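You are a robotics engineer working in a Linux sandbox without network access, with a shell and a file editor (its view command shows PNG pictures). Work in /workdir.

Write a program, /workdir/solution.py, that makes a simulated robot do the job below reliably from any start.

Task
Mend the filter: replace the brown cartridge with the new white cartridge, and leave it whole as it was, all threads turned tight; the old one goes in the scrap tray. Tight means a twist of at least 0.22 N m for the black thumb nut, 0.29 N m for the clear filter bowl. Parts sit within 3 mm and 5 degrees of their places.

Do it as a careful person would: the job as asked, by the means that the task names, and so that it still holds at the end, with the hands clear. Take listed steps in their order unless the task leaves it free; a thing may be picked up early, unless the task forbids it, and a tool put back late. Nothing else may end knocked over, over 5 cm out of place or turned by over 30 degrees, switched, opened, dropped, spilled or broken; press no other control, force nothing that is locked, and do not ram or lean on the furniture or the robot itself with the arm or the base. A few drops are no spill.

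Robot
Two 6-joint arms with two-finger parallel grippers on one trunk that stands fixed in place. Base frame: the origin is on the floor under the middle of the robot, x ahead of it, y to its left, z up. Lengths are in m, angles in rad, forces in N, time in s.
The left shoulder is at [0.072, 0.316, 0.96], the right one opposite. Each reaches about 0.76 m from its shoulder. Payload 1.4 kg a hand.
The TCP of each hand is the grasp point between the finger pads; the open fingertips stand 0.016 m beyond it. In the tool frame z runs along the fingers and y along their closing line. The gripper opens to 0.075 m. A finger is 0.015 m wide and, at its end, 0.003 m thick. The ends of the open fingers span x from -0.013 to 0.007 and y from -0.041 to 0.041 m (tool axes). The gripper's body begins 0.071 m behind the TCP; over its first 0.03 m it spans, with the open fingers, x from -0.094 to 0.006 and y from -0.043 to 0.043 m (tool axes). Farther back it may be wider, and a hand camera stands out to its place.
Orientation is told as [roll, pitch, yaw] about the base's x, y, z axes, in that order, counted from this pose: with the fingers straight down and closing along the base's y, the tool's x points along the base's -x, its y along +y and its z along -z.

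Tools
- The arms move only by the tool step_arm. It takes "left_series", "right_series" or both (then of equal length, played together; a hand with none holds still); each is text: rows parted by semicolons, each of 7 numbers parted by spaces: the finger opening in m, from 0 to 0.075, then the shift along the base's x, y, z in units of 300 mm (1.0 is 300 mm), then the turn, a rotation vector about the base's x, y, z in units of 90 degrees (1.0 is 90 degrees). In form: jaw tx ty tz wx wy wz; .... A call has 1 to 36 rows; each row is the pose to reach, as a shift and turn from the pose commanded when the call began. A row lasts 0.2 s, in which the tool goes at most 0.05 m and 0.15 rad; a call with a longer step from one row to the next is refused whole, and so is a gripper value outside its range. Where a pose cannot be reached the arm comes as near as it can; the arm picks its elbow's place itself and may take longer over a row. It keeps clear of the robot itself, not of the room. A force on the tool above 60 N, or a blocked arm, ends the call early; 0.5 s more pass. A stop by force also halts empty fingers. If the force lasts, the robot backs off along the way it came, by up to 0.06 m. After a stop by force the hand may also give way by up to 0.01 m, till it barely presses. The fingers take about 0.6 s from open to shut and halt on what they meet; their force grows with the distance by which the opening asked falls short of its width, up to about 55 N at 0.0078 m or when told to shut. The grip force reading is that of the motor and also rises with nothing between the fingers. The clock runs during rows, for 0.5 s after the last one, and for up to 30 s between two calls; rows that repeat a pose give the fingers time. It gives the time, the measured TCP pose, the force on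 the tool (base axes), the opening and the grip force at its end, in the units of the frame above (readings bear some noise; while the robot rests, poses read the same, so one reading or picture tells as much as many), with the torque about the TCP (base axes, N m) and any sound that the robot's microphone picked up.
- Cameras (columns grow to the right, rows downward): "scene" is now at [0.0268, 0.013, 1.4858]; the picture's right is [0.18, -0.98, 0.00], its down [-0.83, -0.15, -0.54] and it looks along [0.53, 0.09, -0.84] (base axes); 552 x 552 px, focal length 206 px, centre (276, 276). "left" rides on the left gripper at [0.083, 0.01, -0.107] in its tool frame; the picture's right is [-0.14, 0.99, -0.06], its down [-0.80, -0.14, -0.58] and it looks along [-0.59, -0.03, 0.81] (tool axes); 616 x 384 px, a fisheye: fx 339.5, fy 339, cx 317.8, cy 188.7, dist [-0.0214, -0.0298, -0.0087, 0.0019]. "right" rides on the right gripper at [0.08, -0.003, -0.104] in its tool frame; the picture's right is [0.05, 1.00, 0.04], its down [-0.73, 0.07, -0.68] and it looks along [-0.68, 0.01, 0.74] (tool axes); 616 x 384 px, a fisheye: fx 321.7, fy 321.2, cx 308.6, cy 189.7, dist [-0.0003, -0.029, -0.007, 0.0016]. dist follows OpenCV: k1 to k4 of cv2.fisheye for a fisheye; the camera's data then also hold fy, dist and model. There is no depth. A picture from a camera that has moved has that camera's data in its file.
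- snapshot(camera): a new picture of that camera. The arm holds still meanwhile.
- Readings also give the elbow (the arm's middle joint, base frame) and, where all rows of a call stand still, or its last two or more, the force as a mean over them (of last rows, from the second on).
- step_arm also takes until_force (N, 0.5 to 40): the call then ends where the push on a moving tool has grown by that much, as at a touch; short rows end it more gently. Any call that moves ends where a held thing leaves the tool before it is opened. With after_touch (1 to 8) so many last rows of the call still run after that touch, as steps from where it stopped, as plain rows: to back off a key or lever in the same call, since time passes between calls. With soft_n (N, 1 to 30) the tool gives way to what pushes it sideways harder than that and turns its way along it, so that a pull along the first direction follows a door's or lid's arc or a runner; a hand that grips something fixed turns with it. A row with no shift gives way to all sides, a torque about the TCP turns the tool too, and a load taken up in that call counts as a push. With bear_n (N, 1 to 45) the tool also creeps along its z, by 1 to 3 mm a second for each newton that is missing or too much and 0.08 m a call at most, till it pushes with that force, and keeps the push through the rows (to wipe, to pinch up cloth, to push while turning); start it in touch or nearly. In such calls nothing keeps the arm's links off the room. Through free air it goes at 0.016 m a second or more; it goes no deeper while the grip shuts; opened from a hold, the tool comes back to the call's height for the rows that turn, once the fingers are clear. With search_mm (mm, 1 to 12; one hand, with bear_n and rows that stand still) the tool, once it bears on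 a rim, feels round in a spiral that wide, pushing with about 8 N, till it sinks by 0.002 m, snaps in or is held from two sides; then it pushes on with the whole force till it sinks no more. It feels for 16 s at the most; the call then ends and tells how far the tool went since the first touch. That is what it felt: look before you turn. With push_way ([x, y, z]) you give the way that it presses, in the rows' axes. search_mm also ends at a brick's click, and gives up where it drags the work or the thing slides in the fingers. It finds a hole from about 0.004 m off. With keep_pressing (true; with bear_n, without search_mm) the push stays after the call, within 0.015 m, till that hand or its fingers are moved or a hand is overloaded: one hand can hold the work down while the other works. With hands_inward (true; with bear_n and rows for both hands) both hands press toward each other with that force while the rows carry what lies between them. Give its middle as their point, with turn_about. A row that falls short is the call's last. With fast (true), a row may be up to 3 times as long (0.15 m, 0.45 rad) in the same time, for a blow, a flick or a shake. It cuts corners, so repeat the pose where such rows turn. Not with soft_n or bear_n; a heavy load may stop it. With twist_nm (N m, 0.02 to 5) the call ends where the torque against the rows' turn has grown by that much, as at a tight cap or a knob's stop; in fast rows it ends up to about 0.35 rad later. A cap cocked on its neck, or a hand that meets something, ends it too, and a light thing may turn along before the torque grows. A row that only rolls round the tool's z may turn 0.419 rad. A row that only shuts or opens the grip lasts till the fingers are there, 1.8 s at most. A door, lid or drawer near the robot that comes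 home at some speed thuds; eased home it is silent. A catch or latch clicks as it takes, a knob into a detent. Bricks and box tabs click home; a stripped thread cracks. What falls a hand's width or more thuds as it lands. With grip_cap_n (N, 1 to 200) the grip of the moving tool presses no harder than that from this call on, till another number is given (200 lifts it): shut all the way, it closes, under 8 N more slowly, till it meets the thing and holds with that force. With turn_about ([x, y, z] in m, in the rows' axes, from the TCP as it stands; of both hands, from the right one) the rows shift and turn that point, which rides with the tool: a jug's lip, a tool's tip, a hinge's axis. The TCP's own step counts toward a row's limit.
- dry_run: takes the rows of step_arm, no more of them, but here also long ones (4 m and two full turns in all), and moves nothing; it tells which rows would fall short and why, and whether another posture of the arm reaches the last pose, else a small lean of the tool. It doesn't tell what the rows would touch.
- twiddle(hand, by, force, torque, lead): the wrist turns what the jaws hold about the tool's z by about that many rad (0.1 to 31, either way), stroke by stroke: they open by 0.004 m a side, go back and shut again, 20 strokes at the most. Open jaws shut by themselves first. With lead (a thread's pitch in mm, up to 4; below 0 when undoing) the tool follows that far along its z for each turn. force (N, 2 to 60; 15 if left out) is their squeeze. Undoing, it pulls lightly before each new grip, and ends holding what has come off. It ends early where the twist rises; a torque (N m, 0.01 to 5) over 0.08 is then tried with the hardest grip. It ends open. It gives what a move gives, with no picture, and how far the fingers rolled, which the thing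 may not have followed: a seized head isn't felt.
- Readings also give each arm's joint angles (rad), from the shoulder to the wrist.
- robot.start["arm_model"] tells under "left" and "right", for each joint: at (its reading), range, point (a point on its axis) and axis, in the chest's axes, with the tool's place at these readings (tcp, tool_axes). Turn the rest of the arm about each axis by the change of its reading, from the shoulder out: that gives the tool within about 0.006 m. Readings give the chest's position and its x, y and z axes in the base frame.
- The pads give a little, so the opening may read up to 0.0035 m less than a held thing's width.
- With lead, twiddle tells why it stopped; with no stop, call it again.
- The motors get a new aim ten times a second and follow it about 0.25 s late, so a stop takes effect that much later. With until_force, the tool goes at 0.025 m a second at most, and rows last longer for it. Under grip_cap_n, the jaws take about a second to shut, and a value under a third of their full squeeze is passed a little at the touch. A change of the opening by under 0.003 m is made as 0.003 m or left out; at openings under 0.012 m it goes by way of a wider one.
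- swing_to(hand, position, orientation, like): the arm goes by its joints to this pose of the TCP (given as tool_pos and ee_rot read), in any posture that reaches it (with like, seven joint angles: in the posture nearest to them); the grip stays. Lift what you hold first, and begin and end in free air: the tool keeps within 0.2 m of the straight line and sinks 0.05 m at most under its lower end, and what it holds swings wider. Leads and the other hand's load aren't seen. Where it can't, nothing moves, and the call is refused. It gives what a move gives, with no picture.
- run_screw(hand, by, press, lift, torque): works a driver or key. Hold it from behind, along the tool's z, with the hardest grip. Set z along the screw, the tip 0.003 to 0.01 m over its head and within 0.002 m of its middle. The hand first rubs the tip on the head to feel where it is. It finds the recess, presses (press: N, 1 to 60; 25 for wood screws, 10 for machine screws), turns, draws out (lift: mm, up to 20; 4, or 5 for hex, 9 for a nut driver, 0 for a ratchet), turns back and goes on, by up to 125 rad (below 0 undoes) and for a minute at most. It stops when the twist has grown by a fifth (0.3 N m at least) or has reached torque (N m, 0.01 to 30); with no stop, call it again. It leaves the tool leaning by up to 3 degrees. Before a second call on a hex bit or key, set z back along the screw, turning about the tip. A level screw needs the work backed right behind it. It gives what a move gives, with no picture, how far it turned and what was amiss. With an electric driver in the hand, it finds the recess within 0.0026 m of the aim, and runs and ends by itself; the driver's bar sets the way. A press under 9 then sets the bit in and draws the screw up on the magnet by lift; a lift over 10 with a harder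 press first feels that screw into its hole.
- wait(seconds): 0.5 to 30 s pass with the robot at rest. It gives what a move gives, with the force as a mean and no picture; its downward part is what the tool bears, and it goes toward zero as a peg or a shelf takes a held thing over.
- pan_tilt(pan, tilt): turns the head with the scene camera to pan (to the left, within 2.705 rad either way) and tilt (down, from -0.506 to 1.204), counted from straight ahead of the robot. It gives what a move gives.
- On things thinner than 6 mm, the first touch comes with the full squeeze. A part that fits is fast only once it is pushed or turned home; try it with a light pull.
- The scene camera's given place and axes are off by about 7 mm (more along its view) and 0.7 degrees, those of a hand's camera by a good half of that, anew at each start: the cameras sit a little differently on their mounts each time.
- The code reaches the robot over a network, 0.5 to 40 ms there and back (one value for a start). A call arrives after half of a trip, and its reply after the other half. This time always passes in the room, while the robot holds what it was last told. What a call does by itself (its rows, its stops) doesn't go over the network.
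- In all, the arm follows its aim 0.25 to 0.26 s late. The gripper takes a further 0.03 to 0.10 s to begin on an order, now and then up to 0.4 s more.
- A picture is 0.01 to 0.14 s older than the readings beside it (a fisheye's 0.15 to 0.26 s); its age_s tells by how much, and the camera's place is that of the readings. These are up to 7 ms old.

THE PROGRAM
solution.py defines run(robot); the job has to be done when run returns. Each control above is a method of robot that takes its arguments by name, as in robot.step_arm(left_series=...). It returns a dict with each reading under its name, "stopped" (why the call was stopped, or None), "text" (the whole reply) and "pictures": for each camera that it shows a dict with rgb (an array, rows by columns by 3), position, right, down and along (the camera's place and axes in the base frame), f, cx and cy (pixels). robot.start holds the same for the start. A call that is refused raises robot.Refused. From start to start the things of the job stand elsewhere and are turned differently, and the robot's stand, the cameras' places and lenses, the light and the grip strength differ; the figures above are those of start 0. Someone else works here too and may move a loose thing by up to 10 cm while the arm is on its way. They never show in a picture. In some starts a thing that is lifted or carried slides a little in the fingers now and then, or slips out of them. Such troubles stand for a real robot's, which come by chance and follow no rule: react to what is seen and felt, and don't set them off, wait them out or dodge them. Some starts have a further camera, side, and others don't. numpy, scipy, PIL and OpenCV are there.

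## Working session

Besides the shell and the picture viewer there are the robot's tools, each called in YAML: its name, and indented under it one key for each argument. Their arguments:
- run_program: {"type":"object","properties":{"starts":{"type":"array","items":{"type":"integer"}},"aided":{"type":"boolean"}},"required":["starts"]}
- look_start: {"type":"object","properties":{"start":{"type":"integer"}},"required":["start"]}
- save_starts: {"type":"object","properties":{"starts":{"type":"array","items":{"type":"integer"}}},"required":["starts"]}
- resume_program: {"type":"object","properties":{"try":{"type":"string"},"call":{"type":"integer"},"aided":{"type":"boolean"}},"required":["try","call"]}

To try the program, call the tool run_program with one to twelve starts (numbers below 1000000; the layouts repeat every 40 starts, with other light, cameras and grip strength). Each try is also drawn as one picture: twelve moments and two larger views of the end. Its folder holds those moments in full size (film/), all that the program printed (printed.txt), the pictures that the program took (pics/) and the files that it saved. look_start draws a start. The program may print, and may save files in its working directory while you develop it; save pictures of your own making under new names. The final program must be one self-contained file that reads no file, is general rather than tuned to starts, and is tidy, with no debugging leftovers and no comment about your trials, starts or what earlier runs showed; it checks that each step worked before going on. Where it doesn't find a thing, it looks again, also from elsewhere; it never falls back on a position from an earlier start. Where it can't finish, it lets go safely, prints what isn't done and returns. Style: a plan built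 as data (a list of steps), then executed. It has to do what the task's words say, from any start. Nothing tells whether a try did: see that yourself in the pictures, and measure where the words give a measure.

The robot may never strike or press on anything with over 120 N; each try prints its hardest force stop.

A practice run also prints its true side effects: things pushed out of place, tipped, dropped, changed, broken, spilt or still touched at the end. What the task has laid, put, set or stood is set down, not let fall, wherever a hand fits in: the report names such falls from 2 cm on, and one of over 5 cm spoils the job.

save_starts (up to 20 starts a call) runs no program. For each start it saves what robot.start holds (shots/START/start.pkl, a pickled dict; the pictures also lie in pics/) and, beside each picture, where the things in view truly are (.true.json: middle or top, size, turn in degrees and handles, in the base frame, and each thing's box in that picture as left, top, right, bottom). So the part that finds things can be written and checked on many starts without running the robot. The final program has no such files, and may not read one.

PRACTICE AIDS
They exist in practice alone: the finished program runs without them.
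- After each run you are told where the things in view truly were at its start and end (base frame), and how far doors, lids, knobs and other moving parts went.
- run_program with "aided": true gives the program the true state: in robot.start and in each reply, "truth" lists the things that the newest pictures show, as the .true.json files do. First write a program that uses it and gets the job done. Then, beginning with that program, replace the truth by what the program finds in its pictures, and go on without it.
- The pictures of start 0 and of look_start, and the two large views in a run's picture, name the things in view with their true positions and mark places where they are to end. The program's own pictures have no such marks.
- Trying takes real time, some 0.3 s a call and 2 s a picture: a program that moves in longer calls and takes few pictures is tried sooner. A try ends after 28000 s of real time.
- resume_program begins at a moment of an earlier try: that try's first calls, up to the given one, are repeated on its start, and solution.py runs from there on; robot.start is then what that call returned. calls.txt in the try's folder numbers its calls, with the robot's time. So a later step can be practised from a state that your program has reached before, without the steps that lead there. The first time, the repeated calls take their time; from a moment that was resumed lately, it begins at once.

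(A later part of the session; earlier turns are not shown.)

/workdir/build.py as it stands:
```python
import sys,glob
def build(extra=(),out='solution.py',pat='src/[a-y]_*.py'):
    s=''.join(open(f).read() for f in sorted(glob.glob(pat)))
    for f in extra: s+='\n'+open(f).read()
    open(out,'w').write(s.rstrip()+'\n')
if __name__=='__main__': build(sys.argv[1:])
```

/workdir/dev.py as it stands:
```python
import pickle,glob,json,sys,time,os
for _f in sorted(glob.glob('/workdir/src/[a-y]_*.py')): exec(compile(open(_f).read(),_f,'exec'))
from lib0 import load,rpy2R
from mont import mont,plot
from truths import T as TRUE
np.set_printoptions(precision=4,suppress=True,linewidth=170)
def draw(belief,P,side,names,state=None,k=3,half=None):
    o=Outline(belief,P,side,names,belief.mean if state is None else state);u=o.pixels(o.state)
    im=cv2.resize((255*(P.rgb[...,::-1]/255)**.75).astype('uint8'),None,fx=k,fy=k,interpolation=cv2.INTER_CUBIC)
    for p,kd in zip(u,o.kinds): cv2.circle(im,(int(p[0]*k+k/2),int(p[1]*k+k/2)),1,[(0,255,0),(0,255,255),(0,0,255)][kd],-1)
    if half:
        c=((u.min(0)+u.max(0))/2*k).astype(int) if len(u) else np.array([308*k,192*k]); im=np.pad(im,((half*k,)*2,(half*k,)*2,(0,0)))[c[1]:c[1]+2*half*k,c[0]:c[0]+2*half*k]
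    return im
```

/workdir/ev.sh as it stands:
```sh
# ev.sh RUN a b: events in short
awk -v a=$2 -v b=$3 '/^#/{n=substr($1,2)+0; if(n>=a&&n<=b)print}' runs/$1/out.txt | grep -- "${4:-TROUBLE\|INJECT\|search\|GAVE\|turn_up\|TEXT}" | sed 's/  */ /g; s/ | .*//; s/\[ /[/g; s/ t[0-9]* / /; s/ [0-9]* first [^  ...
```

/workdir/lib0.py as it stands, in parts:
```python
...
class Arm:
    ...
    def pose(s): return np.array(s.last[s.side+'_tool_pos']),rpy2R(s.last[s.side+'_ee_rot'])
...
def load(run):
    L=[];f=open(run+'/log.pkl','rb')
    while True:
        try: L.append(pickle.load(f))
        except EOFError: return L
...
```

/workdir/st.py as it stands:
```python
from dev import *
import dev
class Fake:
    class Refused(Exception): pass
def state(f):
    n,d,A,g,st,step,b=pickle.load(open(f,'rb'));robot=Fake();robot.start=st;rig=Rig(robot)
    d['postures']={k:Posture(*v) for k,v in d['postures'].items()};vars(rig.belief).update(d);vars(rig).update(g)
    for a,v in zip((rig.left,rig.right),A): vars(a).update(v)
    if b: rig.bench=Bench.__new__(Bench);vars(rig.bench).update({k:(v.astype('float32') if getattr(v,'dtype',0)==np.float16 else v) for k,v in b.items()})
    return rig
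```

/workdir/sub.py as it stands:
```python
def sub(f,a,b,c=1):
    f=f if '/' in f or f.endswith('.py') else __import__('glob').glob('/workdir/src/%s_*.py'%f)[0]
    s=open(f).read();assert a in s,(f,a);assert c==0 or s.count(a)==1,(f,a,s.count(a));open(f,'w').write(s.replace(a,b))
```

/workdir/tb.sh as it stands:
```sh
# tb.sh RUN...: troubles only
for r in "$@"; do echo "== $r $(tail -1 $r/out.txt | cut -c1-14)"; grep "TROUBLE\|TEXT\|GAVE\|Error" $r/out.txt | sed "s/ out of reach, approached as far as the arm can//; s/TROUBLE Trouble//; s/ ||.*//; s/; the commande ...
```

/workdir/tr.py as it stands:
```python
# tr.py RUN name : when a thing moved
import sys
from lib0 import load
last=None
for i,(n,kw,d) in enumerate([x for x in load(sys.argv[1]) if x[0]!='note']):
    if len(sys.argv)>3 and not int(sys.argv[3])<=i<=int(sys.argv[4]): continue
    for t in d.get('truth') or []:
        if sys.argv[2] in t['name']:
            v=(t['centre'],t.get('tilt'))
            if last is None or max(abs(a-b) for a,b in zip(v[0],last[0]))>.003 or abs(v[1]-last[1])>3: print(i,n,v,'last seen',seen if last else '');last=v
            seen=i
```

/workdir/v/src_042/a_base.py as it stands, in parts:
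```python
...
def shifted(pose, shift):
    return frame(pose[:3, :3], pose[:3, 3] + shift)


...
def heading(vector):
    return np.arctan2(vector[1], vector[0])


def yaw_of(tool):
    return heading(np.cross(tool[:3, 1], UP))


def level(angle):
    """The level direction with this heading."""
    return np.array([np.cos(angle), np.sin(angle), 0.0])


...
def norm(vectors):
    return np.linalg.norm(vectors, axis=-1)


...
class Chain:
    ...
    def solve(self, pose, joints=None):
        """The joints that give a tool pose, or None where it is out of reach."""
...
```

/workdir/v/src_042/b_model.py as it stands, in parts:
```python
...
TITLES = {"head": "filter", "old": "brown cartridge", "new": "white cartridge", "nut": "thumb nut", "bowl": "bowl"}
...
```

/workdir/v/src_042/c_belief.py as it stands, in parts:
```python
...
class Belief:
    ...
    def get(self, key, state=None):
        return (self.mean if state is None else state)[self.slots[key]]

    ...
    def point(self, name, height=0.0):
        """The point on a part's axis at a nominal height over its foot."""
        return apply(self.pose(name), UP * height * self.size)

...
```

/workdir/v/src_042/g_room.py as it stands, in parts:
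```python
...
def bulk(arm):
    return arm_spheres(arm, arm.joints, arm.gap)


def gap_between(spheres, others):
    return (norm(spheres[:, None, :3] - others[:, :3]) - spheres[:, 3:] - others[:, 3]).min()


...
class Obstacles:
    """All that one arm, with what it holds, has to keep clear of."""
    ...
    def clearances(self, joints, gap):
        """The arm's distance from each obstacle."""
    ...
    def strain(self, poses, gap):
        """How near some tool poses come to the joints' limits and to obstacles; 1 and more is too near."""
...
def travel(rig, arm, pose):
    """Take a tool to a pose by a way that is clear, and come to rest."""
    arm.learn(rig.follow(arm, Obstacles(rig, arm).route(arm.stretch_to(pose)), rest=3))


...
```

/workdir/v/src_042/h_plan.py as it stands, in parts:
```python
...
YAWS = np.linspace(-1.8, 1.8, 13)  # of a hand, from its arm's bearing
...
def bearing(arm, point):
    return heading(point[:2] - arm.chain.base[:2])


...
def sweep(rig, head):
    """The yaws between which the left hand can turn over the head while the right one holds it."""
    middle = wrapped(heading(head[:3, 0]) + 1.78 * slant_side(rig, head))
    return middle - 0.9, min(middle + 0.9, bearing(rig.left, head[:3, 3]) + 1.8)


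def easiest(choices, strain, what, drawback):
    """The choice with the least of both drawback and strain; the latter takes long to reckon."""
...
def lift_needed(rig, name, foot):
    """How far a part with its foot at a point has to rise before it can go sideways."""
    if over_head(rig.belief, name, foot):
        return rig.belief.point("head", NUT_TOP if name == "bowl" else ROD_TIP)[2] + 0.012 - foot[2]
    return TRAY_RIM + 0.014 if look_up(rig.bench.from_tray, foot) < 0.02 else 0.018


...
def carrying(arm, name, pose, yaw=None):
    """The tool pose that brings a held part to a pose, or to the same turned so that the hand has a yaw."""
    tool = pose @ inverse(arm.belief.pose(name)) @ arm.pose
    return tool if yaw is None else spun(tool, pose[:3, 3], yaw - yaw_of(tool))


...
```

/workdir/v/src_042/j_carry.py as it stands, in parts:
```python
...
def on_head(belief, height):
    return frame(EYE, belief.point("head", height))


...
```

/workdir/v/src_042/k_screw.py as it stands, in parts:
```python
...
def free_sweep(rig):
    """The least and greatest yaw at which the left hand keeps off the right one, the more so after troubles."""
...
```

```bash
cd /workdir && ./ev.sh 042_start104 232 262 "" 200 | head -60; cat > t20.py <<'E'
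from st import *
from lib0 import load
L=[x for x in load('runs/042_start104') if x[0]!='note']
for i in range(242,248):
    n,kw,d=L[i]
    if 'text' in d: print(i,n,d['stopped'],d['text'][:300].replace('\n',' | '), len(kw.get('left_series','').split(';')))
rig=state('runs/042_start104/x246.pkl')
b=rig.belief;arm=rig.left
print('head',b.point('head'),heading(b.pose('head')[:3,0]),'bearing',bearing(arm,b.point('head')),bearing(rig.right,b.point('head')))
print('left',arm.joints,arm.pose[:3,3],yaw_of(arm.pose),'right',rig.right.joints)
print('sweep',sweep(rig,b.pose('head')),free_sweep(rig))
print('gap now',gap_between(bulk(arm),bulk(rig.right)))
S=bulk(arm);O=bulk(rig.right)
D=(norm(S[:,None,:3]-O[:,:3])-S[:,3:]-O[:,3]);i,j=np.unravel_index(D.argmin(),D.shape);print(i,j,len(S),S[i],O[j])
E
python t20.py
```

```text
#243 TEXT None ['left hand out of reach, approached as far as the arm can: row 21 (row 21: the arm would meet the other arm; short by 0.012 m and 0.035 rad)']
#245 TEXT None ['left hand out of reach, approached as far as the arm can: row 1 (row 1: the arm would meet the other arm; short by 0.012 m and 0.035 rad)']
#246 ('the left arm has fallen short') send<send<play<follow<travel<start_thread<screw_on
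#252 TEXT None ['left hand out of reach, approached as far as the arm can: row 2 (row 2: the arm would meet the other arm; short by 0.016 m and 0.035 rad)']
#254 TEXT None ['left hand out of reach, approached as far as the arm can: row 1 (row 1: the arm would meet the other arm; short by 0.021 m and 0.035 rad)']
#255 ('the left arm has fallen short') send<send<play<follow<travel<start_thread<screw_on
#261 TEXT None ['left hand out of reach, approached as far as the arm can: row 3 (row 3: the arm would meet the other arm; short by 0.017 m and 0.035 rad)']
242 snapshot None taken 1
243 step_arm None t: 570.2 | left_tool_pos: [0.3958, 0.2743, 0.8855] | left_ee_rot: [-0.019, 0.038, 1.538] | left_contact_force: [5.3, 1.5, 1.3] | left_torque: [-0.03, 0.07, -0.05] | left_finger_gap: 0.0261 | left_gripper_force: 32.1 | left_joint angles: [-0.073, 0.3, 0.0, 1.868, 0.958, 1.531, 1.464] | left_elbow: [0.158, 0.3071, 1. 24
244 swing_to None t: 571.0 | left_tool_pos: [0.3955, 0.2746, 0.8853] | left_ee_rot: [-0.018, 0.039, 1.538] | left_contact_force: [0.5, 1.1, 0.2] | left_torque: [0.0, -0.02, 0.0] | left_finger_gap: 0.0261 | left_gripper_force: 32.2 | left_joint angles: [-0.073, 0.3, 0.0, 1.869, 0.96, 1.531, 1.464] | left_elbow: [0.158, 0.3071, 1.212] 1
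245 step_arm None t: 571.7 | left_tool_pos: [0.3955, 0.2742, 0.8853] | left_ee_rot: [-0.018, 0.039, 1.536] | left_contact_force: [1.4, 1.4, -0.4] | left_torque: [-0.02, -0.01, 0.0] | left_finger_gap: 0.0261 | left_gripper_force: 32.5 | left_joint angles: [-0.073, 0.3, 0.0, 1.869, 0.96, 1.531, 1.464] | left_elbow: [0.158, 0.3071, 1.2 4
246 swing_to None t: 572.4 | left_tool_pos: [0.3955, 0.2746, 0.8853] | left_ee_rot: [-0.018, 0.039, 1.538] | left_contact_force: [0.2, 0.6, -0.1] | left_torque: [0.04, 0.01, -0.02] | left_finger_gap: 0.0261 | left_gripper_force: 32.6 | left_joint angles: [-0.073, 0.3, 0.0, 1.869, 0.96, 1.531, 1.464] | left_elbow: [0.158, 0.3071, 1.2 1
247 wait None t: 574.0 | left_tool_pos: [0.3955, 0.2747, 0.8853] | left_ee_rot: [-0.018, 0.039, 1.538] | left_contact_force: [1.5, 0.2, 0.3] | left_mean force: [0.45, 0.19, -0.05] | left_torque: [-0.04, -0.03, 0.01] | left_finger_gap: 0.0261 | left_gripper_force: 32.4 | left_joint angles: [-0.075, 0.3, 0.0, 1.869, 0.96, 1.531, 1 1
head [0.4431 0.2736 0.7371] 3.045655929638532 bearing -0.06921196046327513 0.9818442367645966
left [-0.0739  0.2996  1.869   0.9598  1.5308  1.4643] [0.3931 0.2861 0.8823] 1.5625996901730879 right [ 1.1304  1.3243  0.7796  0.5037  1.7197 -1.8445]
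sweep (np.float64(0.3656559296385321), np.float64(1.730788039536725)) [0.5932 1.7308]
gap now 0.006696390062599089
5 34 47 [0.3679 0.2946 0.9391 0.015 ] [0.3092 0.2786 0.9285 0.04  ]
```

View /workdir/runs/042_start104/film.png

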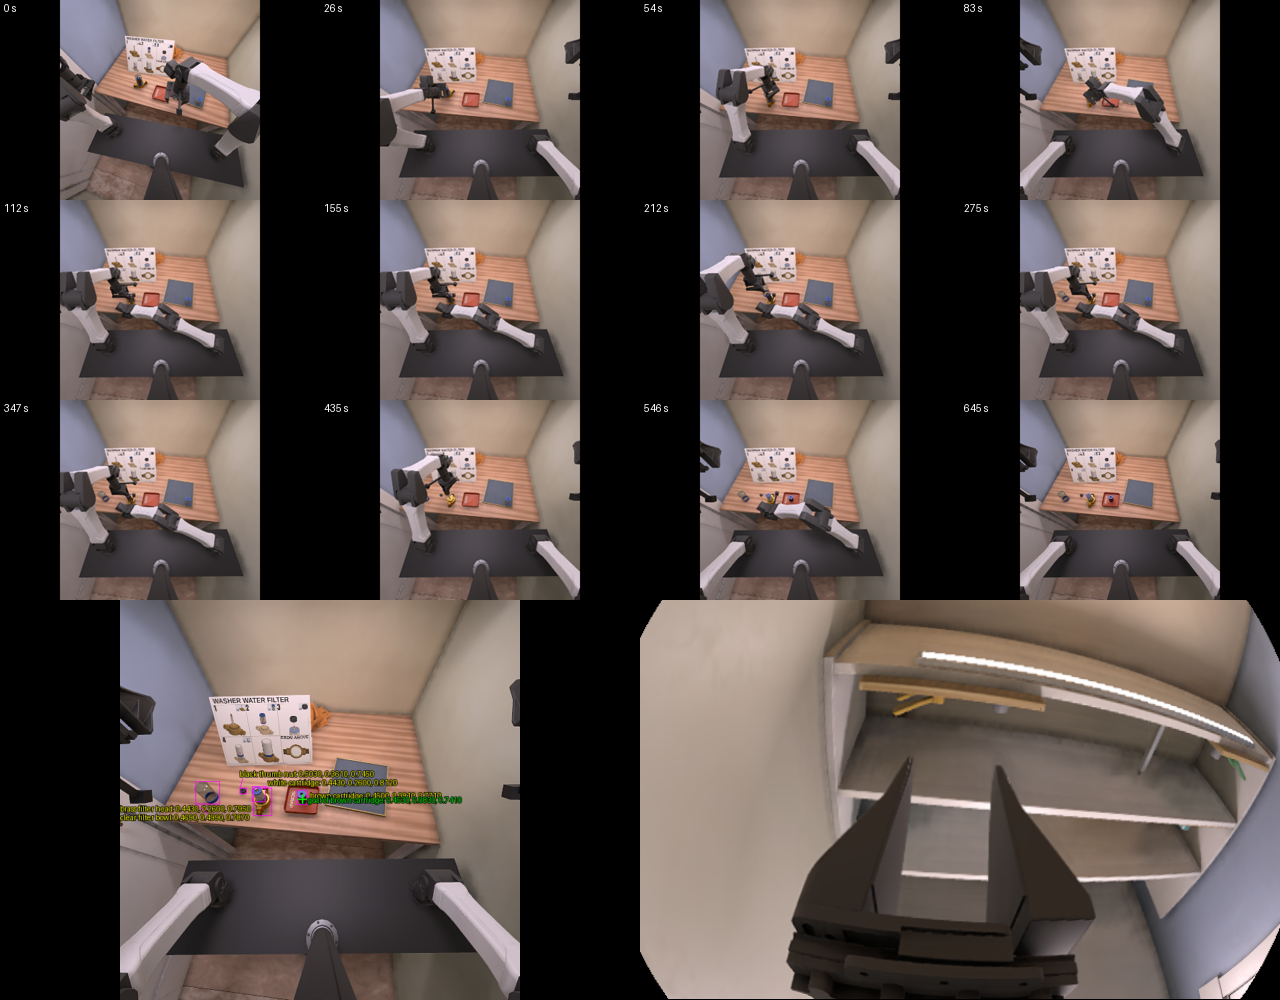

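```bash
cd /workdir && cat > e_.py <<'E'
from sub import sub
sub('k','''def start_thread(rig, name):
''','''def come_beside_head(rig, name, height, yaw):
    """Bring the held part to a height beside the head, on a side where there is room."""
    arm, over, obstacles = rig.left, on_head(rig.belief, height), Obstacles(rig, rig.left)
    poses = [carrying(arm, name, shifted(over, -0.05 * level(bearing(arm, over[:3, 3]) + side)), yaw) for side in YAWS]
    travel(rig, arm, easiest(poses, lambda pose: obstacles.strain([pose], arm.spread),
                             f"bringing the {TITLES[name]} to the head", 0.3 * np.abs(YAWS)))


def start_thread(rig, name):
''')
sub('k','''    before = shifted(on_head(belief, clear), -0.05 * level(bearing(arm, belief.point("head"))))
    travel(rig, arm, carrying(arm, name, before, first - 0.2))
''','''    come_beside_head(rig, name, clear, first - 0.2)
''')
E
python e_.py; python build.py devlib.py trace.py; cat dev.py | head -20; cat > t20.py <<'E'
from st import *
import glob
for f in ['runs/042_start104/x246.pkl']:
    rig=state(f)
    b=rig.belief;arm=rig.left;name='nut';arm.shunned=[]
    last,first=free_sweep(rig)
    clear = lift_needed(rig, name, b.point("head")) / b.size
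    over=on_head(b,clear);o=Obstacles(rig,arm)
    for side in YAWS:
        pose=carrying(arm, name, shifted(over, -0.05 * level(bearing(arm, over[:3, 3]) + side)), first-0.2)
        j=arm.solve(pose)
        print(round(side,2),o.strain([pose],arm.spread),None if j is None else o.clearances(j,arm.spread))
E
python t20.py
```

```text
import pickle,glob,json,sys,time,os
for _f in sorted(glob.glob('/workdir/src/[a-y]_*.py')): exec(compile(open(_f).read(),_f,'exec'))
from lib0 import load,rpy2R
from mont import mont,plot
from truths import T as TRUE
np.set_printoptions(precision=4,suppress=True,linewidth=170)
def draw(belief,P,side,names,state=None,k=3,half=None):
    o=Outline(belief,P,side,names,belief.mean if state is None else state);u=o.pixels(o.state)
    im=cv2.resize((255*(P.rgb[...,::-1]/255)**.75).astype('uint8'),None,fx=k,fy=k,interpolation=cv2.INTER_CUBIC)
    for p,kd in zip(u,o.kinds): cv2.circle(im,(int(p[0]*k+k/2),int(p[1]*k+k/2)),1,[(0,255,0),(0,255,255),(0,0,255)][kd],-1)
    if half:
        c=((u.min(0)+u.max(0))/2*k).astype(int) if len(u) else np.array([308*k,192*k]); im=np.pad(im,((half*k,)*2,(half*k,)*2,(0,0)))[c[1]:c[1]+2*half*k,c[0]:c[0]+2*half*k]
    return im
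-1.8 0.03754624119146145 [0.1186 0.1299 0.2275 0.1365 0.2509 0.1979 0.0701 0.0354 0.0986 0.2064 0.03   0.1176 0.2029]
-1.5 0.0369176033962246 [0.1186 0.1304 0.2293 0.1509 0.2502 0.184  0.0643 0.0357 0.0996 0.2086 0.0303 0.1153 0.2046]
-1.2 0.03688245308520764 [0.1187 0.1282 0.2297 0.166  0.2538 0.1842 0.0508 0.0358 0.0951 0.2076 0.0306 0.1167 0.2061]
-0.9 0.037515220108666966 [0.1187 0.1215 0.2277 0.18   0.2617 0.1853 0.0361 0.0347 0.091  0.2034 0.0307 0.1221 0.2039]
-0.6 0.16548556537383804 [0.1188 0.1113 0.2277 0.1906 0.2729 0.1812 0.0218 0.0321 0.0877 0.1962 0.029  0.1306 0.2018]
-0.3 0.6298717864552454 [0.1188 0.0993 0.2277 0.1977 0.2865 0.1738 0.0103 0.0307 0.0855 0.1863 0.028  0.1411 0.2002]
-0.0 0.8567199093737553 [0.1197 0.0947 0.2285 0.2011 0.2976 0.1709 0.0047 0.0305 0.0855 0.1732 0.0283 0.1542 0.1996]
0.3 0.7845956634717897 [0.1189 0.0939 0.2277 0.1994 0.3066 0.1721 0.0065 0.032  0.0857 0.1599 0.0293 0.1649 0.1997]
0.6 0.577968850088314 [0.1187 0.0937 0.2275 0.1938 0.315  0.1775 0.0118 0.0347 0.0878 0.1466 0.0301 0.1748 0.2007]
0.9 0.8212168995535725 [0.1187 0.0937 0.2275 0.1863 0.3219 0.1859 0.0057 0.0345 0.0912 0.1344 0.0299 0.183  0.2025]
1.2 1.1179667545674037 [ 0.1186  0.0936  0.227   0.1759  0.325   0.185  -0.0016  0.0342  0.0953  0.1246  0.0296  0.1889  0.2049]
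1.5 1.2782433071133505 [ 0.1186  0.0936  0.2225  0.1621  0.3264  0.1839 -0.0056  0.034   0.0998  0.1188  0.0293  0.1921  0.206 ]
1.8 1.1714972815926725 [ 0.1185  0.0935  0.2216  0.1471  0.3261  0.1896 -0.003   0.0338  0.0969  0.1179  0.0291  0.1925  0.2044]
```

```bash
cd /workdir; cat runs/042_start111/printed.txt | tail -12; python tr.py runs/042_start111 head 15 40 2>/dev/null | cut -c1-200 | head -30; cat drop.py
```

```text
15 snapshot ([0.192, 0.509, 0.796], 0) last seen 
23 step_arm ([0.192, 0.509, 0.816], 0) last seen 22
25 step_arm ([0.138, 0.512, 0.773], 95) last seen 24
DROPS=[([0.449, 0.446, 0.791], [('nut', 1, 0.5)]), ([0.442, 0.244, 0.797], [('nut', 2, 0.4), ('old', 1, 0.5)]), ([0.536, 0.267, 0.791], [('new', 1, 0.3), ('nut', 1, 0.8)]), ([0.483, 0.111, 0.803], [('old', 1, 0.3)]), ([0.489, 0.25, 0.787], [('new', 1, 0.7), ('bowl', 2, 0.5)]), ([0.419, 0.324, 0.797], [('nut', 1, 0.1)]), ([0.515, 0.188, 0.79], [('nut', 2, 0.9), ('new', 1, 0.5)]), ([0.396, 0.27, 0.803], [('old', 1, 0.8), ('nut', 1, 0.6)]), ([0.192, 0.509, 0.796], [('bowl', 1, 0.3)]), ([0.519, 0.259, 0.791], [('new', 1, 1.0)]), ([0.432, 0.209, 0.8], [('head', 1, 0.5), ('nut', 2, 0.1)]), ([0.355, 0.267, 0.792], [('old', 1, 0.1), ('bowl', 2, 0.95)])]

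CNT={};MINE=[]
def HOOK(rig,i):
    if i==1:
        c=rig.robot.truth['brass filter head']['centre'];MINE[:]=min(DROPS,key=lambda d:norm(np.subtract(d[0],c)))[1];P('DROPS',MINE)
@wrap('travel')
def _(g,rig,arm,pose):
    n=arm.part
    if n:
        CNT[n]=CNT.get(n,0)+1
        for name,k,f in MINE:
            if (name,k)==(n,CNT[n]):
                path=Obstacles(rig,arm).route(arm.stretch_to(pose));rig.follow(arm,path[:max(1,int(round(f*len(path))))])
                P('INJECT',n,rig.belief.point(n));rig.set_jaw(arm,arm.gap+.008);rig.set_jaw(arm,0.0)
                raise Trouble('injected: the held thing left the tool')
    g(rig,arm,pose)
```

View /workdir/runs/042_start111/film.png

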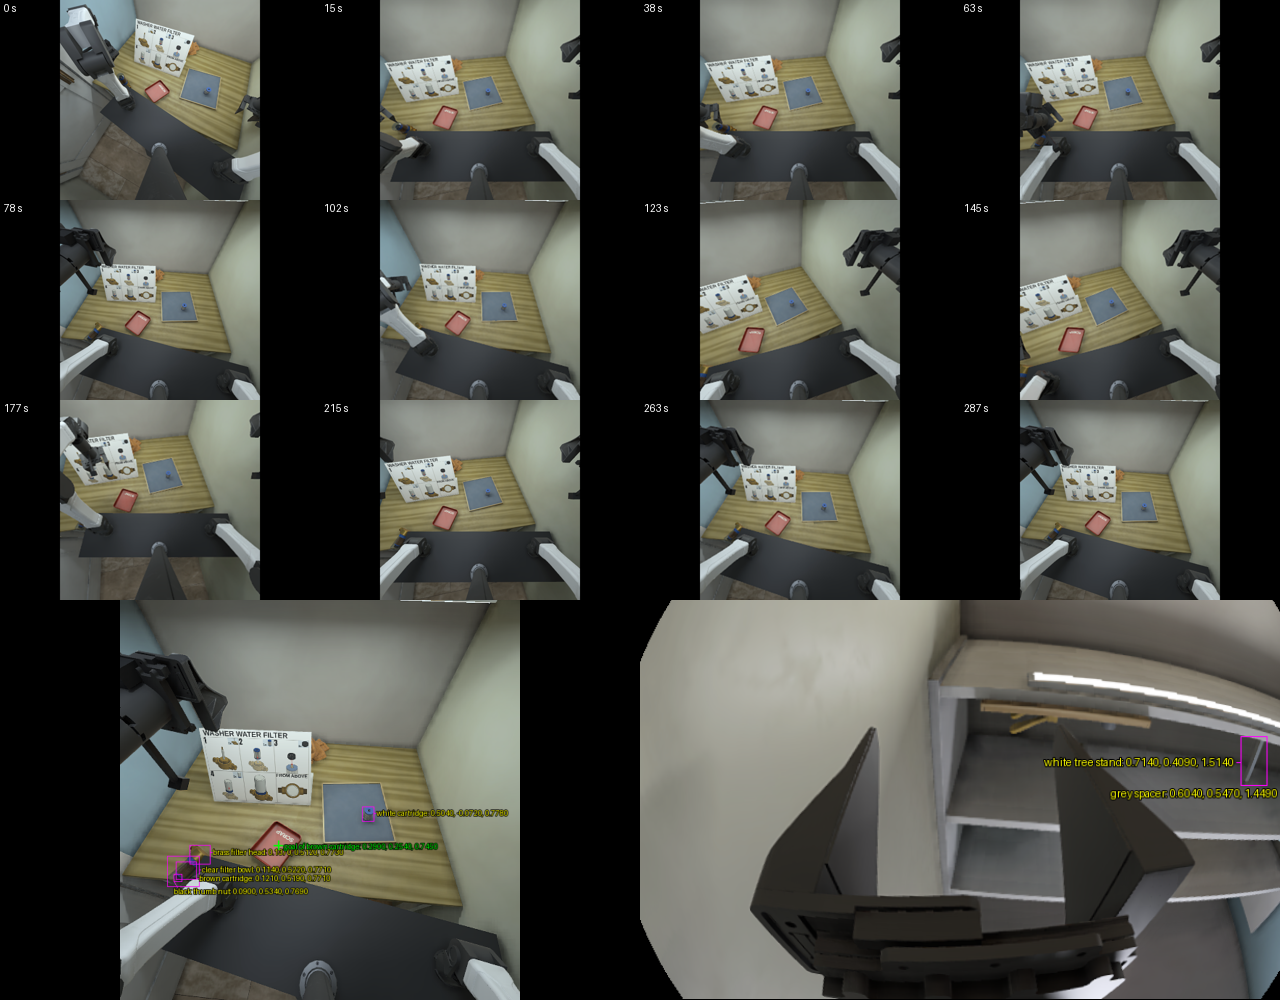

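```bash
cd /workdir && cat > e_.py <<'E'
from sub import sub
sub('g','(0.0, 0.02, 0.05, 0.09, 0.14, 0.22)','(0.0, 0.02, 0.033, 0.055, 0.09, 0.14, 0.22)')
E
python e_.py; python build.py devlib.py trace.py; cat t18.py; cat src/b_model.py | head -70
```

```text
from st import *
F={}
for f in sorted(glob.glob('runs/03[3-9]*/s2.pkl')+glob.glob('runs/04*/s2.pkl')): F[int(f.split('start')[1].split('/')[0])%40]=f
def place(arm,j,gap):
    arm.joints=j;arm.gap=gap;arm.jaw=0;arm.belief.postures[arm.side]=Posture(j,arm.sense,gap)
for k in (map(int,sys.argv[1:]) if sys.argv[1:] else sorted(F)):
    rig=state(F[k]);b=rig.belief;arm=rig.left
    st=choose_station(rig);b.name_ports(heading(st[:3,0]));home=b.pose('head');out=[]
    for start,goal in ((home,st),(st,home)):
        b.put('head','table',[*start[:2,3],0,0,0,heading(start[:3,0])],NUDGED)
        yaw,pitch=choose_grip(rig,arm,'head',goal);h=hand_on(b,'head',start,yaw,pitch)
        place(arm,arm.stretch_to(h),.053);b.hang('head','left');place(arm,arm.stretch_to(shifted(h,UP*.018)),.053)
        ob=Obstacles(rig,arm);t=time.time();path=ob.route(arm.stretch_to(carrying(arm,'head',shifted(goal,UP*.018))));t=time.time()-t
        z=[];c=[];tl=[]
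        for j in path:
            c.append(ob.clearances(j,.053));place(arm,j,.053);z.append(b.point('head')[2]-b.table);tl.append(np.arccos(min(1,b.pose('head')[2,2])))
        out.append('n%2d z %3.0f..%3.0f tilt %.2f c %s %.1fs'%(len(path),1e3*min(z),1e3*max(z),max(tl),np.round(1e3*np.minimum(np.min(c,0)[1:6],.099)).astype(int),t))
    print('%2d'%k,'d %.2f'%norm(home[:2,3]-st[:2,3]),' | '.join(out))
# --------------------------------------------------------------------------
# Shapes of the parts (in m at nominal size, z from each part's foot)
# --------------------------------------------------------------------------

NOTHING, BRASS, BLUE, BLACK, BROWN, WHITE, GLASS = range(7)
ALONG_PORTS = frame(np.array([[0.0, 0, 1], [1, 0, 0], [0, 1, 0]]), [0, 0, 0.016])

# A round or six-sided prism along the z of its own frame.
Solid = namedtuple("Solid", "colour radius low high bore sides frame", defaults=(0.0, 0, np.eye(4)))


def cartridge(colour):
    return [Solid(BLUE, 0.0193, 0.0, 0.0051, 0.007), Solid(colour, 0.0192, 0.0051, 0.053),
            Solid(BLUE, 0.0193, 0.053, 0.0581, 0.007)]


SHAPES = {
    "head": [Solid(BRASS, 0.0343, 0.0, 0.0331), Solid(BLACK, 0.027, 0.0331, 0.0334),
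             Solid(BRASS, 0.0221, 0.0334, 0.0446), Solid(WHITE, 0.0051, 0.0446, 0.1015),
             Solid(BRASS, 0.003, 0.1015, 0.1137)],
    "ports": [Solid(BRASS, 0.0179, 0.032, 0.0484, 0, 6, ALONG_PORTS),
              Solid(BRASS, 0.0179, -0.0484, -0.032, 0, 6, ALONG_PORTS),
              Solid(BRASS, 0.0122, 0.0484, 0.0644, 0, 0, ALONG_PORTS),
              Solid(BRASS, 0.0122, -0.0644, -0.0484, 0, 0, ALONG_PORTS)],
    "old": cartridge(BROWN),
    "new": cartridge(WHITE),
    "nut": [Solid(BLACK, 0.009, 0.0, 0.0039), Solid(BLACK, 0.0133, 0.0039, 0.0143, 0.004)],
    "bowl": [Solid(BLUE, 0.0283, 0.0, 0.015, 0.0245), Solid(GLASS, 0.0279, 0.015, 0.093)],
}
TITLES = {"head": "filter", "old": "brown cartridge", "new": "white cartridge", "nut": "thumb nut", "bowl": "bowl"}

# The outline of a finger as its hand's camera sees it (tool axes, y from the pad).
FINGER_BACK = np.array([[0.0055, 0.0029, 0.0165], [0.0058, 0.0075, -0.0109],
                        [0.0063, 0.0230, -0.0489], [0.0064, 0.0244, -0.0565]])
FINGER_PAD = np.array([[0.0055, 0.0, 0.0165], [-0.0055, 0.0, 0.0165],
                       [-0.0263, 0.0005, -0.0075], [-0.0491, 0.0023, -0.0325]])
FINGER_ROOT = np.array([[x, y, z] for x in (0.007, -0.1) for y in (0.0, 0.024) for z in (-0.05, -0.068)])
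RAIL = np.array([[x, y, z] for x in (0.009, -0.1) for y in (-0.045, 0.0, 0.045) for z in (-0.056, -0.09)])

Edges = namedtuple("Edges", "owner points tangents")


def length(name):
    return SHAPES[name][-1].high


def line_samples(start, end, spacing):
    count = max(1, int(round(norm(end - start) / spacing)))
    steps = (np.arange(count)[:, None] + 0.5) / count
    return start + steps * (end - start), np.tile(unit(end - start), (count, 1))


def solid_edges(solid, eye, spacing):
    """Points and tangents on a solid's rims and on its outline as seen from eye."""
    pieces = []
    if solid.sides:
        angles = np.arange(solid.sides + 1) * 2 * np.pi / solid.sides
    else:
        eye = apply(inverse(solid.frame), eye)
        reach = norm(eye[:2])
        angles = heading(eye) + np.arccos(min(1.0, solid.radius / reach)) * np.array([-1, 1])
    corners = solid.radius * np.c_[np.cos(angles), np.sin(angles), 0 * angles]
    for corner in corners[:solid.sides or 2]:
        pieces.append(line_samples(corner + UP * solid.low, corner + UP * solid.high, spacing))
    for height in () if solid.colour == GLASS else (solid.low, solid.high):
        if solid.sides:
            pieces += [line_samples(a + UP * height, b + UP * height, spacing) for a, b in zip(corners, corners[1:])]
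            continue
        for radius in filter(None, (solid.radius, solid.bore)):
            around = np.linspace(0, 2 * np.pi, max(8, int(2 * np.pi * radius / spacing)), endpoint=False)
```

run_program:
  starts: [104,111,114,115,116,117,118,119,64,67,41,61]
  aided: true

```text
start 104: the program ran to its end; ended at 1087 s after 433 calls; force stops 0; side effects: none; picture: runs/043_start104/film.png
truly, at the start (base frame, m): brass filter head middle [0.513, 0.299, 0.795], turned -58.0 degrees; white cartridge middle [0.424, -0.233, 0.775], turned -38.0 degrees; black thumb nut middle [0.513, 0.299, 0.85], turned 144.0 degrees; clear filter bowl middle [0.513, 0.299, 0.821], turned -58.0 degrees; brown cartridge middle [0.513, 0.299, 0.812], turned -58.0 degrees; scrap tray top [0.453, 0.083, 0.741], turned 175.0 degrees; scrap tray middle [0.453, 0.083, 0.749], turned 175.0 degrees; hall door middle [-0.063, 0.795, 1.003], turned to 0.0 degrees (shut 0.0, open 100.0); filter parts tray middle [0.534, -0.181, 0.744], turned -103.0 degrees
truly, at the end (base frame, m): brass filter head middle [0.514, 0.299, 0.795], turned -58.0 degrees; white cartridge middle [0.514, 0.3, 0.812], turned -84.0 degrees; black thumb nut middle [0.514, 0.299, 0.848], turned -28.0 degrees; clear filter bowl middle [0.514, 0.299, 0.821], turned 16.0 degrees; brown cartridge middle [0.45, 0.082, 0.771], turned 6.0 degrees; scrap tray top [0.453, 0.083, 0.741], turned 175.0 degrees
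truly, parts that move: hall door turns from 0 (shut) to 100 (open) degrees: 0 at the start, 0 to 0 on the way, 0 at the end

start 111: the program ran to its end; ended at 942 s after 385 calls; force stops 0; side effects: none; picture: runs/043_start111/film.png
truly, at the start (base frame, m): brass filter head middle [0.192, 0.509, 0.796], turned -95.0 degrees; white cartridge middle [0.504, -0.072, 0.778], turned 80.0 degrees; black thumb nut middle [0.192, 0.509, 0.848], turned 168.0 degrees; clear filter bowl middle [0.192, 0.509, 0.821], turned 28.0 degrees; brown cartridge middle [0.192, 0.509, 0.812], turned -95.0 degrees; scrap tray top [0.29, 0.254, 0.745], turned 72.0 degrees; filter parts tray middle [0.528, -0.02, 0.749], turned -75.0 degrees; scrap tray middle [0.29, 0.254, 0.754], turned 72.0 degrees; filter leaflet middle [0.561, 0.412, 0.879], turned -78.0 degrees
truly, at the end (base frame, m): brass filter head middle [0.193, 0.506, 0.796], turned -96.0 degrees; white cartridge middle [0.193, 0.506, 0.812], turned 42.0 degrees; black thumb nut middle [0.193, 0.506, 0.846], turned -56.0 degrees; clear filter bowl middle [0.193, 0.506, 0.82], turned -25.0 degrees; brown cartridge middle [0.285, 0.254, 0.773], turned -58.0 degrees; scrap tray top [0.29, 0.254, 0.745], turned 72.0 degrees; grey spacer middle [0.604, 0.547, 1.449], turned -81.0 degrees; white tree stand middle [0.714, 0.409, 1.514], turned -81.0 degrees

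start 114: the program ran to its end; ended at 848 s after 380 calls; force stops 0; side effects: none; picture: runs/043_start114/film.png
truly, at the start (base frame, m): brass filter head middle [0.442, 0.236, 0.793], turned -70.0 degrees; white cartridge middle [0.449, -0.283, 0.773], turned -37.0 degrees; black thumb nut middle [0.442, 0.236, 0.848], turned -162.0 degrees; clear filter bowl middle [0.442, 0.236, 0.819], turned -70.0 degrees; brown cartridge middle [0.442, 0.236, 0.81], turned -70.0 degrees; scrap tray top [0.458, 0.077, 0.738], turned -93.0 degrees; scrap tray middle [0.458, 0.077, 0.747], turned -93.0 degrees; filter parts tray middle [0.579, -0.196, 0.742], turned -101.0 degrees
truly, at the end (base frame, m): brass filter head middle [0.443, 0.235, 0.793], turned -71.0 degrees; white cartridge middle [0.443, 0.235, 0.81], turned -78.0 degrees; black thumb nut middle [0.443, 0.235, 0.847], turned -29.0 degrees; clear filter bowl middle [0.443, 0.235, 0.819], turned 15.0 degrees; brown cartridge middle [0.453, 0.076, 0.768], turned -24.0 degrees; scrap tray top [0.458, 0.077, 0.738], turned -93.0 degrees

start 115: the program ran to its end; ended at 990 s after 451 calls; force stops 0; side effects: none; picture: runs/043_start115/film.png
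truly, at the start (base frame, m): brass filter head middle [0.393, 0.321, 0.791], turned -77.0 degrees; white cartridge middle [0.514, -0.208, 0.772], turned 140.0 degrees; black thumb nut middle [0.393, 0.321, 0.842], turned -77.0 degrees; clear filter bowl middle [0.393, 0.321, 0.816], turned 8.0 degrees; brown cartridge middle [0.393, 0.321, 0.807], turned -77.0 degrees; scrap tray top [0.443, 0.12, 0.74], turned -88.0 degrees; filter parts tray middle [0.565, -0.134, 0.743], turned -75.0 degrees; scrap tray middle [0.443, 0.12, 0.749], turned -88.0 degrees
truly, at the end (base frame, m): brass filter head middle [0.395, 0.32, 0.791], turned -77.0 degrees; white cartridge middle [0.395, 0.32, 0.807], turned 76.0 degrees; black thumb nut middle [0.395, 0.32, 0.842], turned -90.0 degrees; clear filter bowl middle [0.395, 0.32, 0.816], turned -44.0 degrees; brown cartridge middle [0.443, 0.114, 0.768], turned -9.0 degrees; scrap tray top [0.443, 0.12, 0.74], turned -88.0 degrees

start 116: the program ran to its end; ended at 907 s after 416 calls; force stops 0; side effects: none; picture: runs/043_start116/film.png
truly, at the start (base frame, m): brass filter head middle [0.423, 0.0, 0.796], turned -159.0 degrees; white cartridge middle [0.115, -0.53, 0.777], turned -88.0 degrees; black thumb nut middle [0.423, 0.0, 0.848], turned -159.0 degrees; clear filter bowl middle [0.423, 0.0, 0.822], turned -43.0 degrees; brown cartridge middle [0.423, 0.0, 0.812], turned -159.0 degrees; scrap tray top [0.263, -0.195, 0.743], turned -165.0 degrees; hall door middle [0.291, 0.661, 1.004], turned to 0.0 degrees (shut 0.0, open 100.0); scrap tray middle [0.263, -0.195, 0.751], turned -165.0 degrees; filter parts tray middle [0.191, -0.489, 0.746], turned -124.0 degrees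; filter leaflet middle [0.568, -0.293, 0.868], turned -151.0 degrees
truly, at the end (base frame, m): brass filter head middle [0.422, 0.002, 0.796], turned -159.0 degrees; white cartridge middle [0.422, 0.002, 0.812], turned 180.0 degrees; black thumb nut middle [0.422, 0.002, 0.848], turned -144.0 degrees; clear filter bowl middle [0.422, 0.002, 0.821], turned -109.0 degrees; brown cartridge middle [0.259, -0.2, 0.772], turned -100.0 degrees; scrap tray top [0.263, -0.195, 0.743], turned -165.0 degrees; white tree stand middle [0.68, -0.418, 1.511], turned -135.0 degrees
truly, parts that move: hall door turns from 0 (shut) to 100 (open) degrees: 0 at the start, 0 to 0 on the way, 0 at the end

start 117: the program ran to its end; ended at 1097 s after 464 calls; force stops 0; side effects: none; picture: runs/043_start117/film.png
truly, at the start (base frame, m): brass filter head middle [0.483, 0.077, 0.787], turned -144.0 degrees; black thumb nut middle [0.483, 0.077, 0.839], turned 75.0 degrees; clear filter bowl middle [0.483, 0.077, 0.812], turned -144.0 degrees; brown cartridge middle [0.483, 0.077, 0.803], turned -144.0 degrees; scrap tray top [0.325, -0.161, 0.736], turned -91.0 degrees; scrap tray middle [0.325, -0.161, 0.745], turned -91.0 degrees; filter parts tray middle [0.247, -0.451, 0.739], turned -133.0 degrees; filter leaflet middle [0.623, -0.238, 0.865], turned -123.0 degrees
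truly, at the end (base frame, m): brass filter head middle [0.484, 0.074, 0.787], turned -144.0 degrees; white cartridge middle [0.484, 0.074, 0.803], turned -86.0 degrees; black thumb nut middle [0.484, 0.074, 0.838], turned -91.0 degrees; clear filter bowl middle [0.484, 0.074, 0.812], turned -58.0 degrees; brown cartridge middle [0.325, -0.165, 0.764], turned -67.0 degrees; scrap tray top [0.325, -0.161, 0.736], turned -91.0 degrees; grey spacer middle [0.418, -0.646, 1.441], turned -126.0 degrees

start 118: the program ran to its end; ended at 965 s after 407 calls; force stops 0; side effects: none; picture: runs/043_start118/film.png
truly, at the start (base frame, m): brass filter head middle [0.455, 0.452, 0.806], turned -47.0 degrees; white cartridge middle [0.574, -0.164, 0.786], turned -3.0 degrees; black thumb nut middle [0.455, 0.452, 0.861], turned 178.0 degrees; clear filter bowl middle [0.455, 0.452, 0.833], turned -47.0 degrees; brown cartridge middle [0.455, 0.452, 0.823], turned -47.0 degrees; scrap tray top [0.454, 0.204, 0.752], turned -76.0 degrees; filter parts tray middle [0.587, -0.105, 0.754], turned -76.0 degrees; scrap tray middle [0.454, 0.204, 0.76], turned -76.0 degrees; filter leaflet middle [0.693, 0.317, 0.886], turned -82.0 degrees
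truly, at the end (base frame, m): brass filter head middle [0.452, 0.452, 0.806], turned -47.0 degrees; white cartridge middle [0.451, 0.452, 0.823], turned 21.0 degrees; black thumb nut middle [0.452, 0.452, 0.861], turned 68.0 degrees; clear filter bowl middle [0.452, 0.452, 0.833], turned 71.0 degrees; brown cartridge middle [0.45, 0.205, 0.782], turned -93.0 degrees; scrap tray top [0.454, 0.204, 0.752], turned -76.0 degrees

start 119: the program ran to its end; ended at 853 s after 387 calls; force stops 0; side effects: none; picture: runs/043_start119/film.png
truly, at the start (base frame, m): brass filter head middle [0.474, 0.297, 0.798], turned -37.0 degrees; white cartridge middle [0.599, -0.196, 0.779], turned -111.0 degrees; black thumb nut middle [0.474, 0.297, 0.851], turned -34.0 degrees; clear filter bowl middle [0.474, 0.297, 0.824], turned 88.0 degrees; brown cartridge middle [0.474, 0.297, 0.814], turned -37.0 degrees; scrap tray top [0.432, 0.101, 0.746], turned -60.0 degrees; scrap tray middle [0.432, 0.101, 0.754], turned -60.0 degrees; filter leaflet middle [0.672, 0.337, 0.867], turned -76.0 degrees
truly, at the end (base frame, m): brass filter head middle [0.47, 0.298, 0.798], turned -36.0 degrees; white cartridge middle [0.47, 0.299, 0.814], turned 19.0 degrees; black thumb nut middle [0.47, 0.298, 0.85], turned 28.0 degrees; clear filter bowl middle [0.47, 0.298, 0.823], turned 35.0 degrees; brown cartridge middle [0.428, 0.102, 0.774], turned -76.0 degrees; scrap tray top [0.432, 0.101, 0.746], turned -60.0 degrees

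start 64: the program ran to its end; ended at 1013 s after 419 calls; force stops 0; side effects: none; picture: runs/043_start64/film.png
truly, at the start (base frame, m): brass filter head middle [0.513, 0.299, 0.795], turned -58.0 degrees; white cartridge middle [0.424, -0.233, 0.775], turned -38.0 degrees; black thumb nut middle [0.513, 0.299, 0.85], turned 144.0 degrees; clear filter bowl middle [0.513, 0.299, 0.821], turned -58.0 degrees; brown cartridge middle [0.513, 0.299, 0.812], turned -58.0 degrees; scrap tray top [0.453, 0.083, 0.741], turned 175.0 degrees; scrap tray middle [0.453, 0.083, 0.749], turned 175.0 degrees; filter parts tray middle [0.534, -0.181, 0.744], turned -103.0 degrees
truly, at the end (base frame, m): brass filter head middle [0.513, 0.297, 0.795], turned -58.0 degrees; white cartridge middle [0.512, 0.298, 0.812], turned -54.0 degrees; black thumb nut middle [0.513, 0.297, 0.848], turned 8.0 degrees; clear filter bowl middle [0.513, 0.297, 0.821], turned 20.0 degrees; brown cartridge middle [0.447, 0.082, 0.771], turned -35.0 degrees; scrap tray top [0.453, 0.083, 0.741], turned 175.0 degrees

start 67: the program ran to its end; ended at 1115 s after 428 calls; force stops 0; side effects: none; picture: runs/043_start67/film.png
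truly, at the start (base frame, m): brass filter head middle [0.38, 0.413, 0.802], turned -120.0 degrees; white cartridge middle [0.461, -0.148, 0.785], turned -146.0 degrees; black thumb nut middle [0.38, 0.413, 0.853], turned -120.0 degrees; clear filter bowl middle [0.38, 0.413, 0.827], turned -120.0 degrees; brown cartridge middle [0.38, 0.413, 0.818], turned -120.0 degrees; scrap tray top [0.392, 0.206, 0.752], turned -108.0 degrees; filter parts tray middle [0.529, -0.137, 0.755], turned -87.0 degrees
truly, at the end (base frame, m): brass filter head middle [0.382, 0.41, 0.802], turned -120.0 degrees; white cartridge middle [0.381, 0.411, 0.818], turned -174.0 degrees; black thumb nut middle [0.382, 0.41, 0.853], turned -7.0 degrees; clear filter bowl middle [0.382, 0.41, 0.827], turned -40.0 degrees; brown cartridge middle [0.391, 0.204, 0.78], turned -99.0 degrees; scrap tray top [0.392, 0.206, 0.752], turned -108.0 degrees

start 41: the program ran to its end; ended at 1172 s after 552 calls; force stops 0; side effects: none; picture: runs/043_start41/film.png
truly, at the start (base frame, m): brass filter head middle [0.449, 0.446, 0.791], turned -134.0 degrees; white cartridge middle [0.578, -0.141, 0.772], turned -168.0 degrees; black thumb nut middle [0.449, 0.446, 0.843], turned -134.0 degrees; clear filter bowl middle [0.449, 0.446, 0.818], turned 126.0 degrees; brown cartridge middle [0.449, 0.446, 0.808], turned -134.0 degrees; scrap tray top [0.524, 0.19, 0.739], turned -71.0 degrees; scrap tray middle [0.524, 0.19, 0.747], turned -71.0 degrees
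truly, at the end (base frame, m): brass filter head middle [0.452, 0.447, 0.791], turned -134.0 degrees; white cartridge middle [0.452, 0.447, 0.808], turned 138.0 degrees; black thumb nut middle [0.452, 0.447, 0.843], turned -83.0 degrees; clear filter bowl middle [0.452, 0.447, 0.816], turned -151.0 degrees; brown cartridge middle [0.515, 0.19, 0.768], turned -33.0 degrees; scrap tray top [0.524, 0.19, 0.739], turned -71.0 degrees

start 61: the program ran to its end; ended at 967 s after 440 calls; force stops 0; side effects: none; picture: runs/043_start61/film.png
truly, at the start (base frame, m): brass filter head middle [0.433, 0.367, 0.794], turned -25.0 degrees; white cartridge middle [0.521, -0.101, 0.775], turned -9.0 degrees; black thumb nut middle [0.433, 0.367, 0.847], turned 175.0 degrees; clear filter bowl middle [0.433, 0.367, 0.82], turned 33.0 degrees; brown cartridge middle [0.433, 0.367, 0.81], turned -25.0 degrees; scrap tray top [0.483, 0.228, 0.742], turned -65.0 degrees; filter parts tray middle [0.579, -0.017, 0.745], turned -86.0 degrees; scrap tray middle [0.483, 0.228, 0.751], turned -65.0 degrees; filter leaflet middle [0.713, 0.405, 0.865], turned -98.0 degrees
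truly, at the end (base frame, m): brass filter head middle [0.435, 0.368, 0.794], turned -25.0 degrees; white cartridge middle [0.436, 0.369, 0.81], turned 46.0 degrees; black thumb nut middle [0.435, 0.368, 0.846], turned 147.0 degrees; clear filter bowl middle [0.435, 0.368, 0.819], turned 34.0 degrees; brown cartridge middle [0.483, 0.231, 0.77], turned -62.0 degrees; scrap tray top [0.483, 0.228, 0.742], turned -65.0 degrees
```

```bash
cd /workdir; cp -r src v/src_043; ./tb.sh runs/043* | cut -c1-220
```

```text
== runs/043_start104 real time 2871
== runs/043_start111 real time 2378
== runs/043_start114 real time 2170
#243 t509 ('the thumb nut has not caught its thread') start_thread<screw_on
== runs/043_start115 real time 2523
#28 t51 ('the filter has slid down through the fingers') check_grip<set_down<shift_part<move_filter<bring_filter
#65 t127   TEXT None ["left hand: row 1 (row 1: the arm can't take that pose from this posture; short by 0.0 m and 0.052 rad)"]
#98 t211   TEXT None ['the left forearm leant on something, up to 7 N']
#113 t232   TEXT None ["left hand: row 1 (row 1: the arm can't take that pose from this posture; short by 0.0 m and 0.052 rad)"]
== runs/043_start116 real time 2240
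#68 t125   TEXT None ["left hand: row 1 (row 1: the arm can't take that pose from this posture; short by 0.0 m and 0.052 rad)"]
#123 t254   TEXT None ["left hand: row 1 (row 1: the arm can't take that pose from this posture; short by 0.0 m and 0.07 rad)"]
#126 t262   TEXT None ["left hand: row 1 (row 1: the arm can't take that pose from this posture; short by 0.0 m and 0.052 rad)"]
#157 t350   TEXT None ["left hand: row 1 (row 1: the arm can't take that pose from this posture; short by 0.0 m and 0.07 rad)"]
#161 t359   TEXT None ["left hand: row 1 (row 1: the arm can't take that pose from this posture; short by 0.0 m and 0.052 rad)"]
== runs/043_start117 real time 3020
#196 t521   TEXT None ["right hand: row 4 (row 4: the arm would meet the robot's body; short by 0.006 m and 0.017 rad)"]
== runs/043_start118 real time 2682
#238 t562 ('the thumb nut has not caught its thread') start_thread<screw_on
== runs/043_start119 real time 2240
#203 t453   TEXT None ['left hand: row 3 (row 3: the arm would meet the other arm; short by 0.004 m and 0.0 rad)']
#205 t455   TEXT None ['left hand: row 1 (row 1: the arm would meet the other arm; short by 0.004 m and 0.0 rad)']
#206 t456 ('the left arm has fallen short') send<send<play<follow<glide<feel_down_rod<<lambda><fit_cartridge
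== runs/043_start41 real time 3052
#191 t477   TEXT stopped in row 5 (right hand): the held thing left the tool
#192 t478 ('stopped in row 5 (right hand): the held thing left the tool
#390 t880   TEXT stopped in row 6 (left hand): the held thing left the tool
#391 t880 ('stopped in row 6 (left hand): the held thing left the tool
== runs/043_start61 real time 2464
#67 t118   TEXT None ["left hand: row 1 (row 1: the arm can't take that pose from this posture; short by 0.0 m and 0.052 rad)"]
#102 t207   TEXT None ["left hand: row 1 (row 1: the arm can't take that pose from this posture; short by 0.0 m and 0.07 rad)"]
#106 t216   TEXT None ["left hand: row 1 (row 1: the arm can't take that pose from this posture; short by 0.0 m and 0.052 rad)"]
#109 t224   TEXT None ["left hand: row 1 (row 1: the arm can't take that pose from this posture; short by 0.0 m and 0.07 rad)"]
#133 t274   TEXT None ["left hand: row 1 (row 1: the arm can't take that pose from this posture; short by 0.0 m and 0.052 rad)"]
== runs/043_start64 real time 2624
#200 t474 ('the white cartridge has moved') seen_grip<straddle<take<shift_part<fitting_arm<fit_cartridge
== runs/043_start67 real time 3063
```

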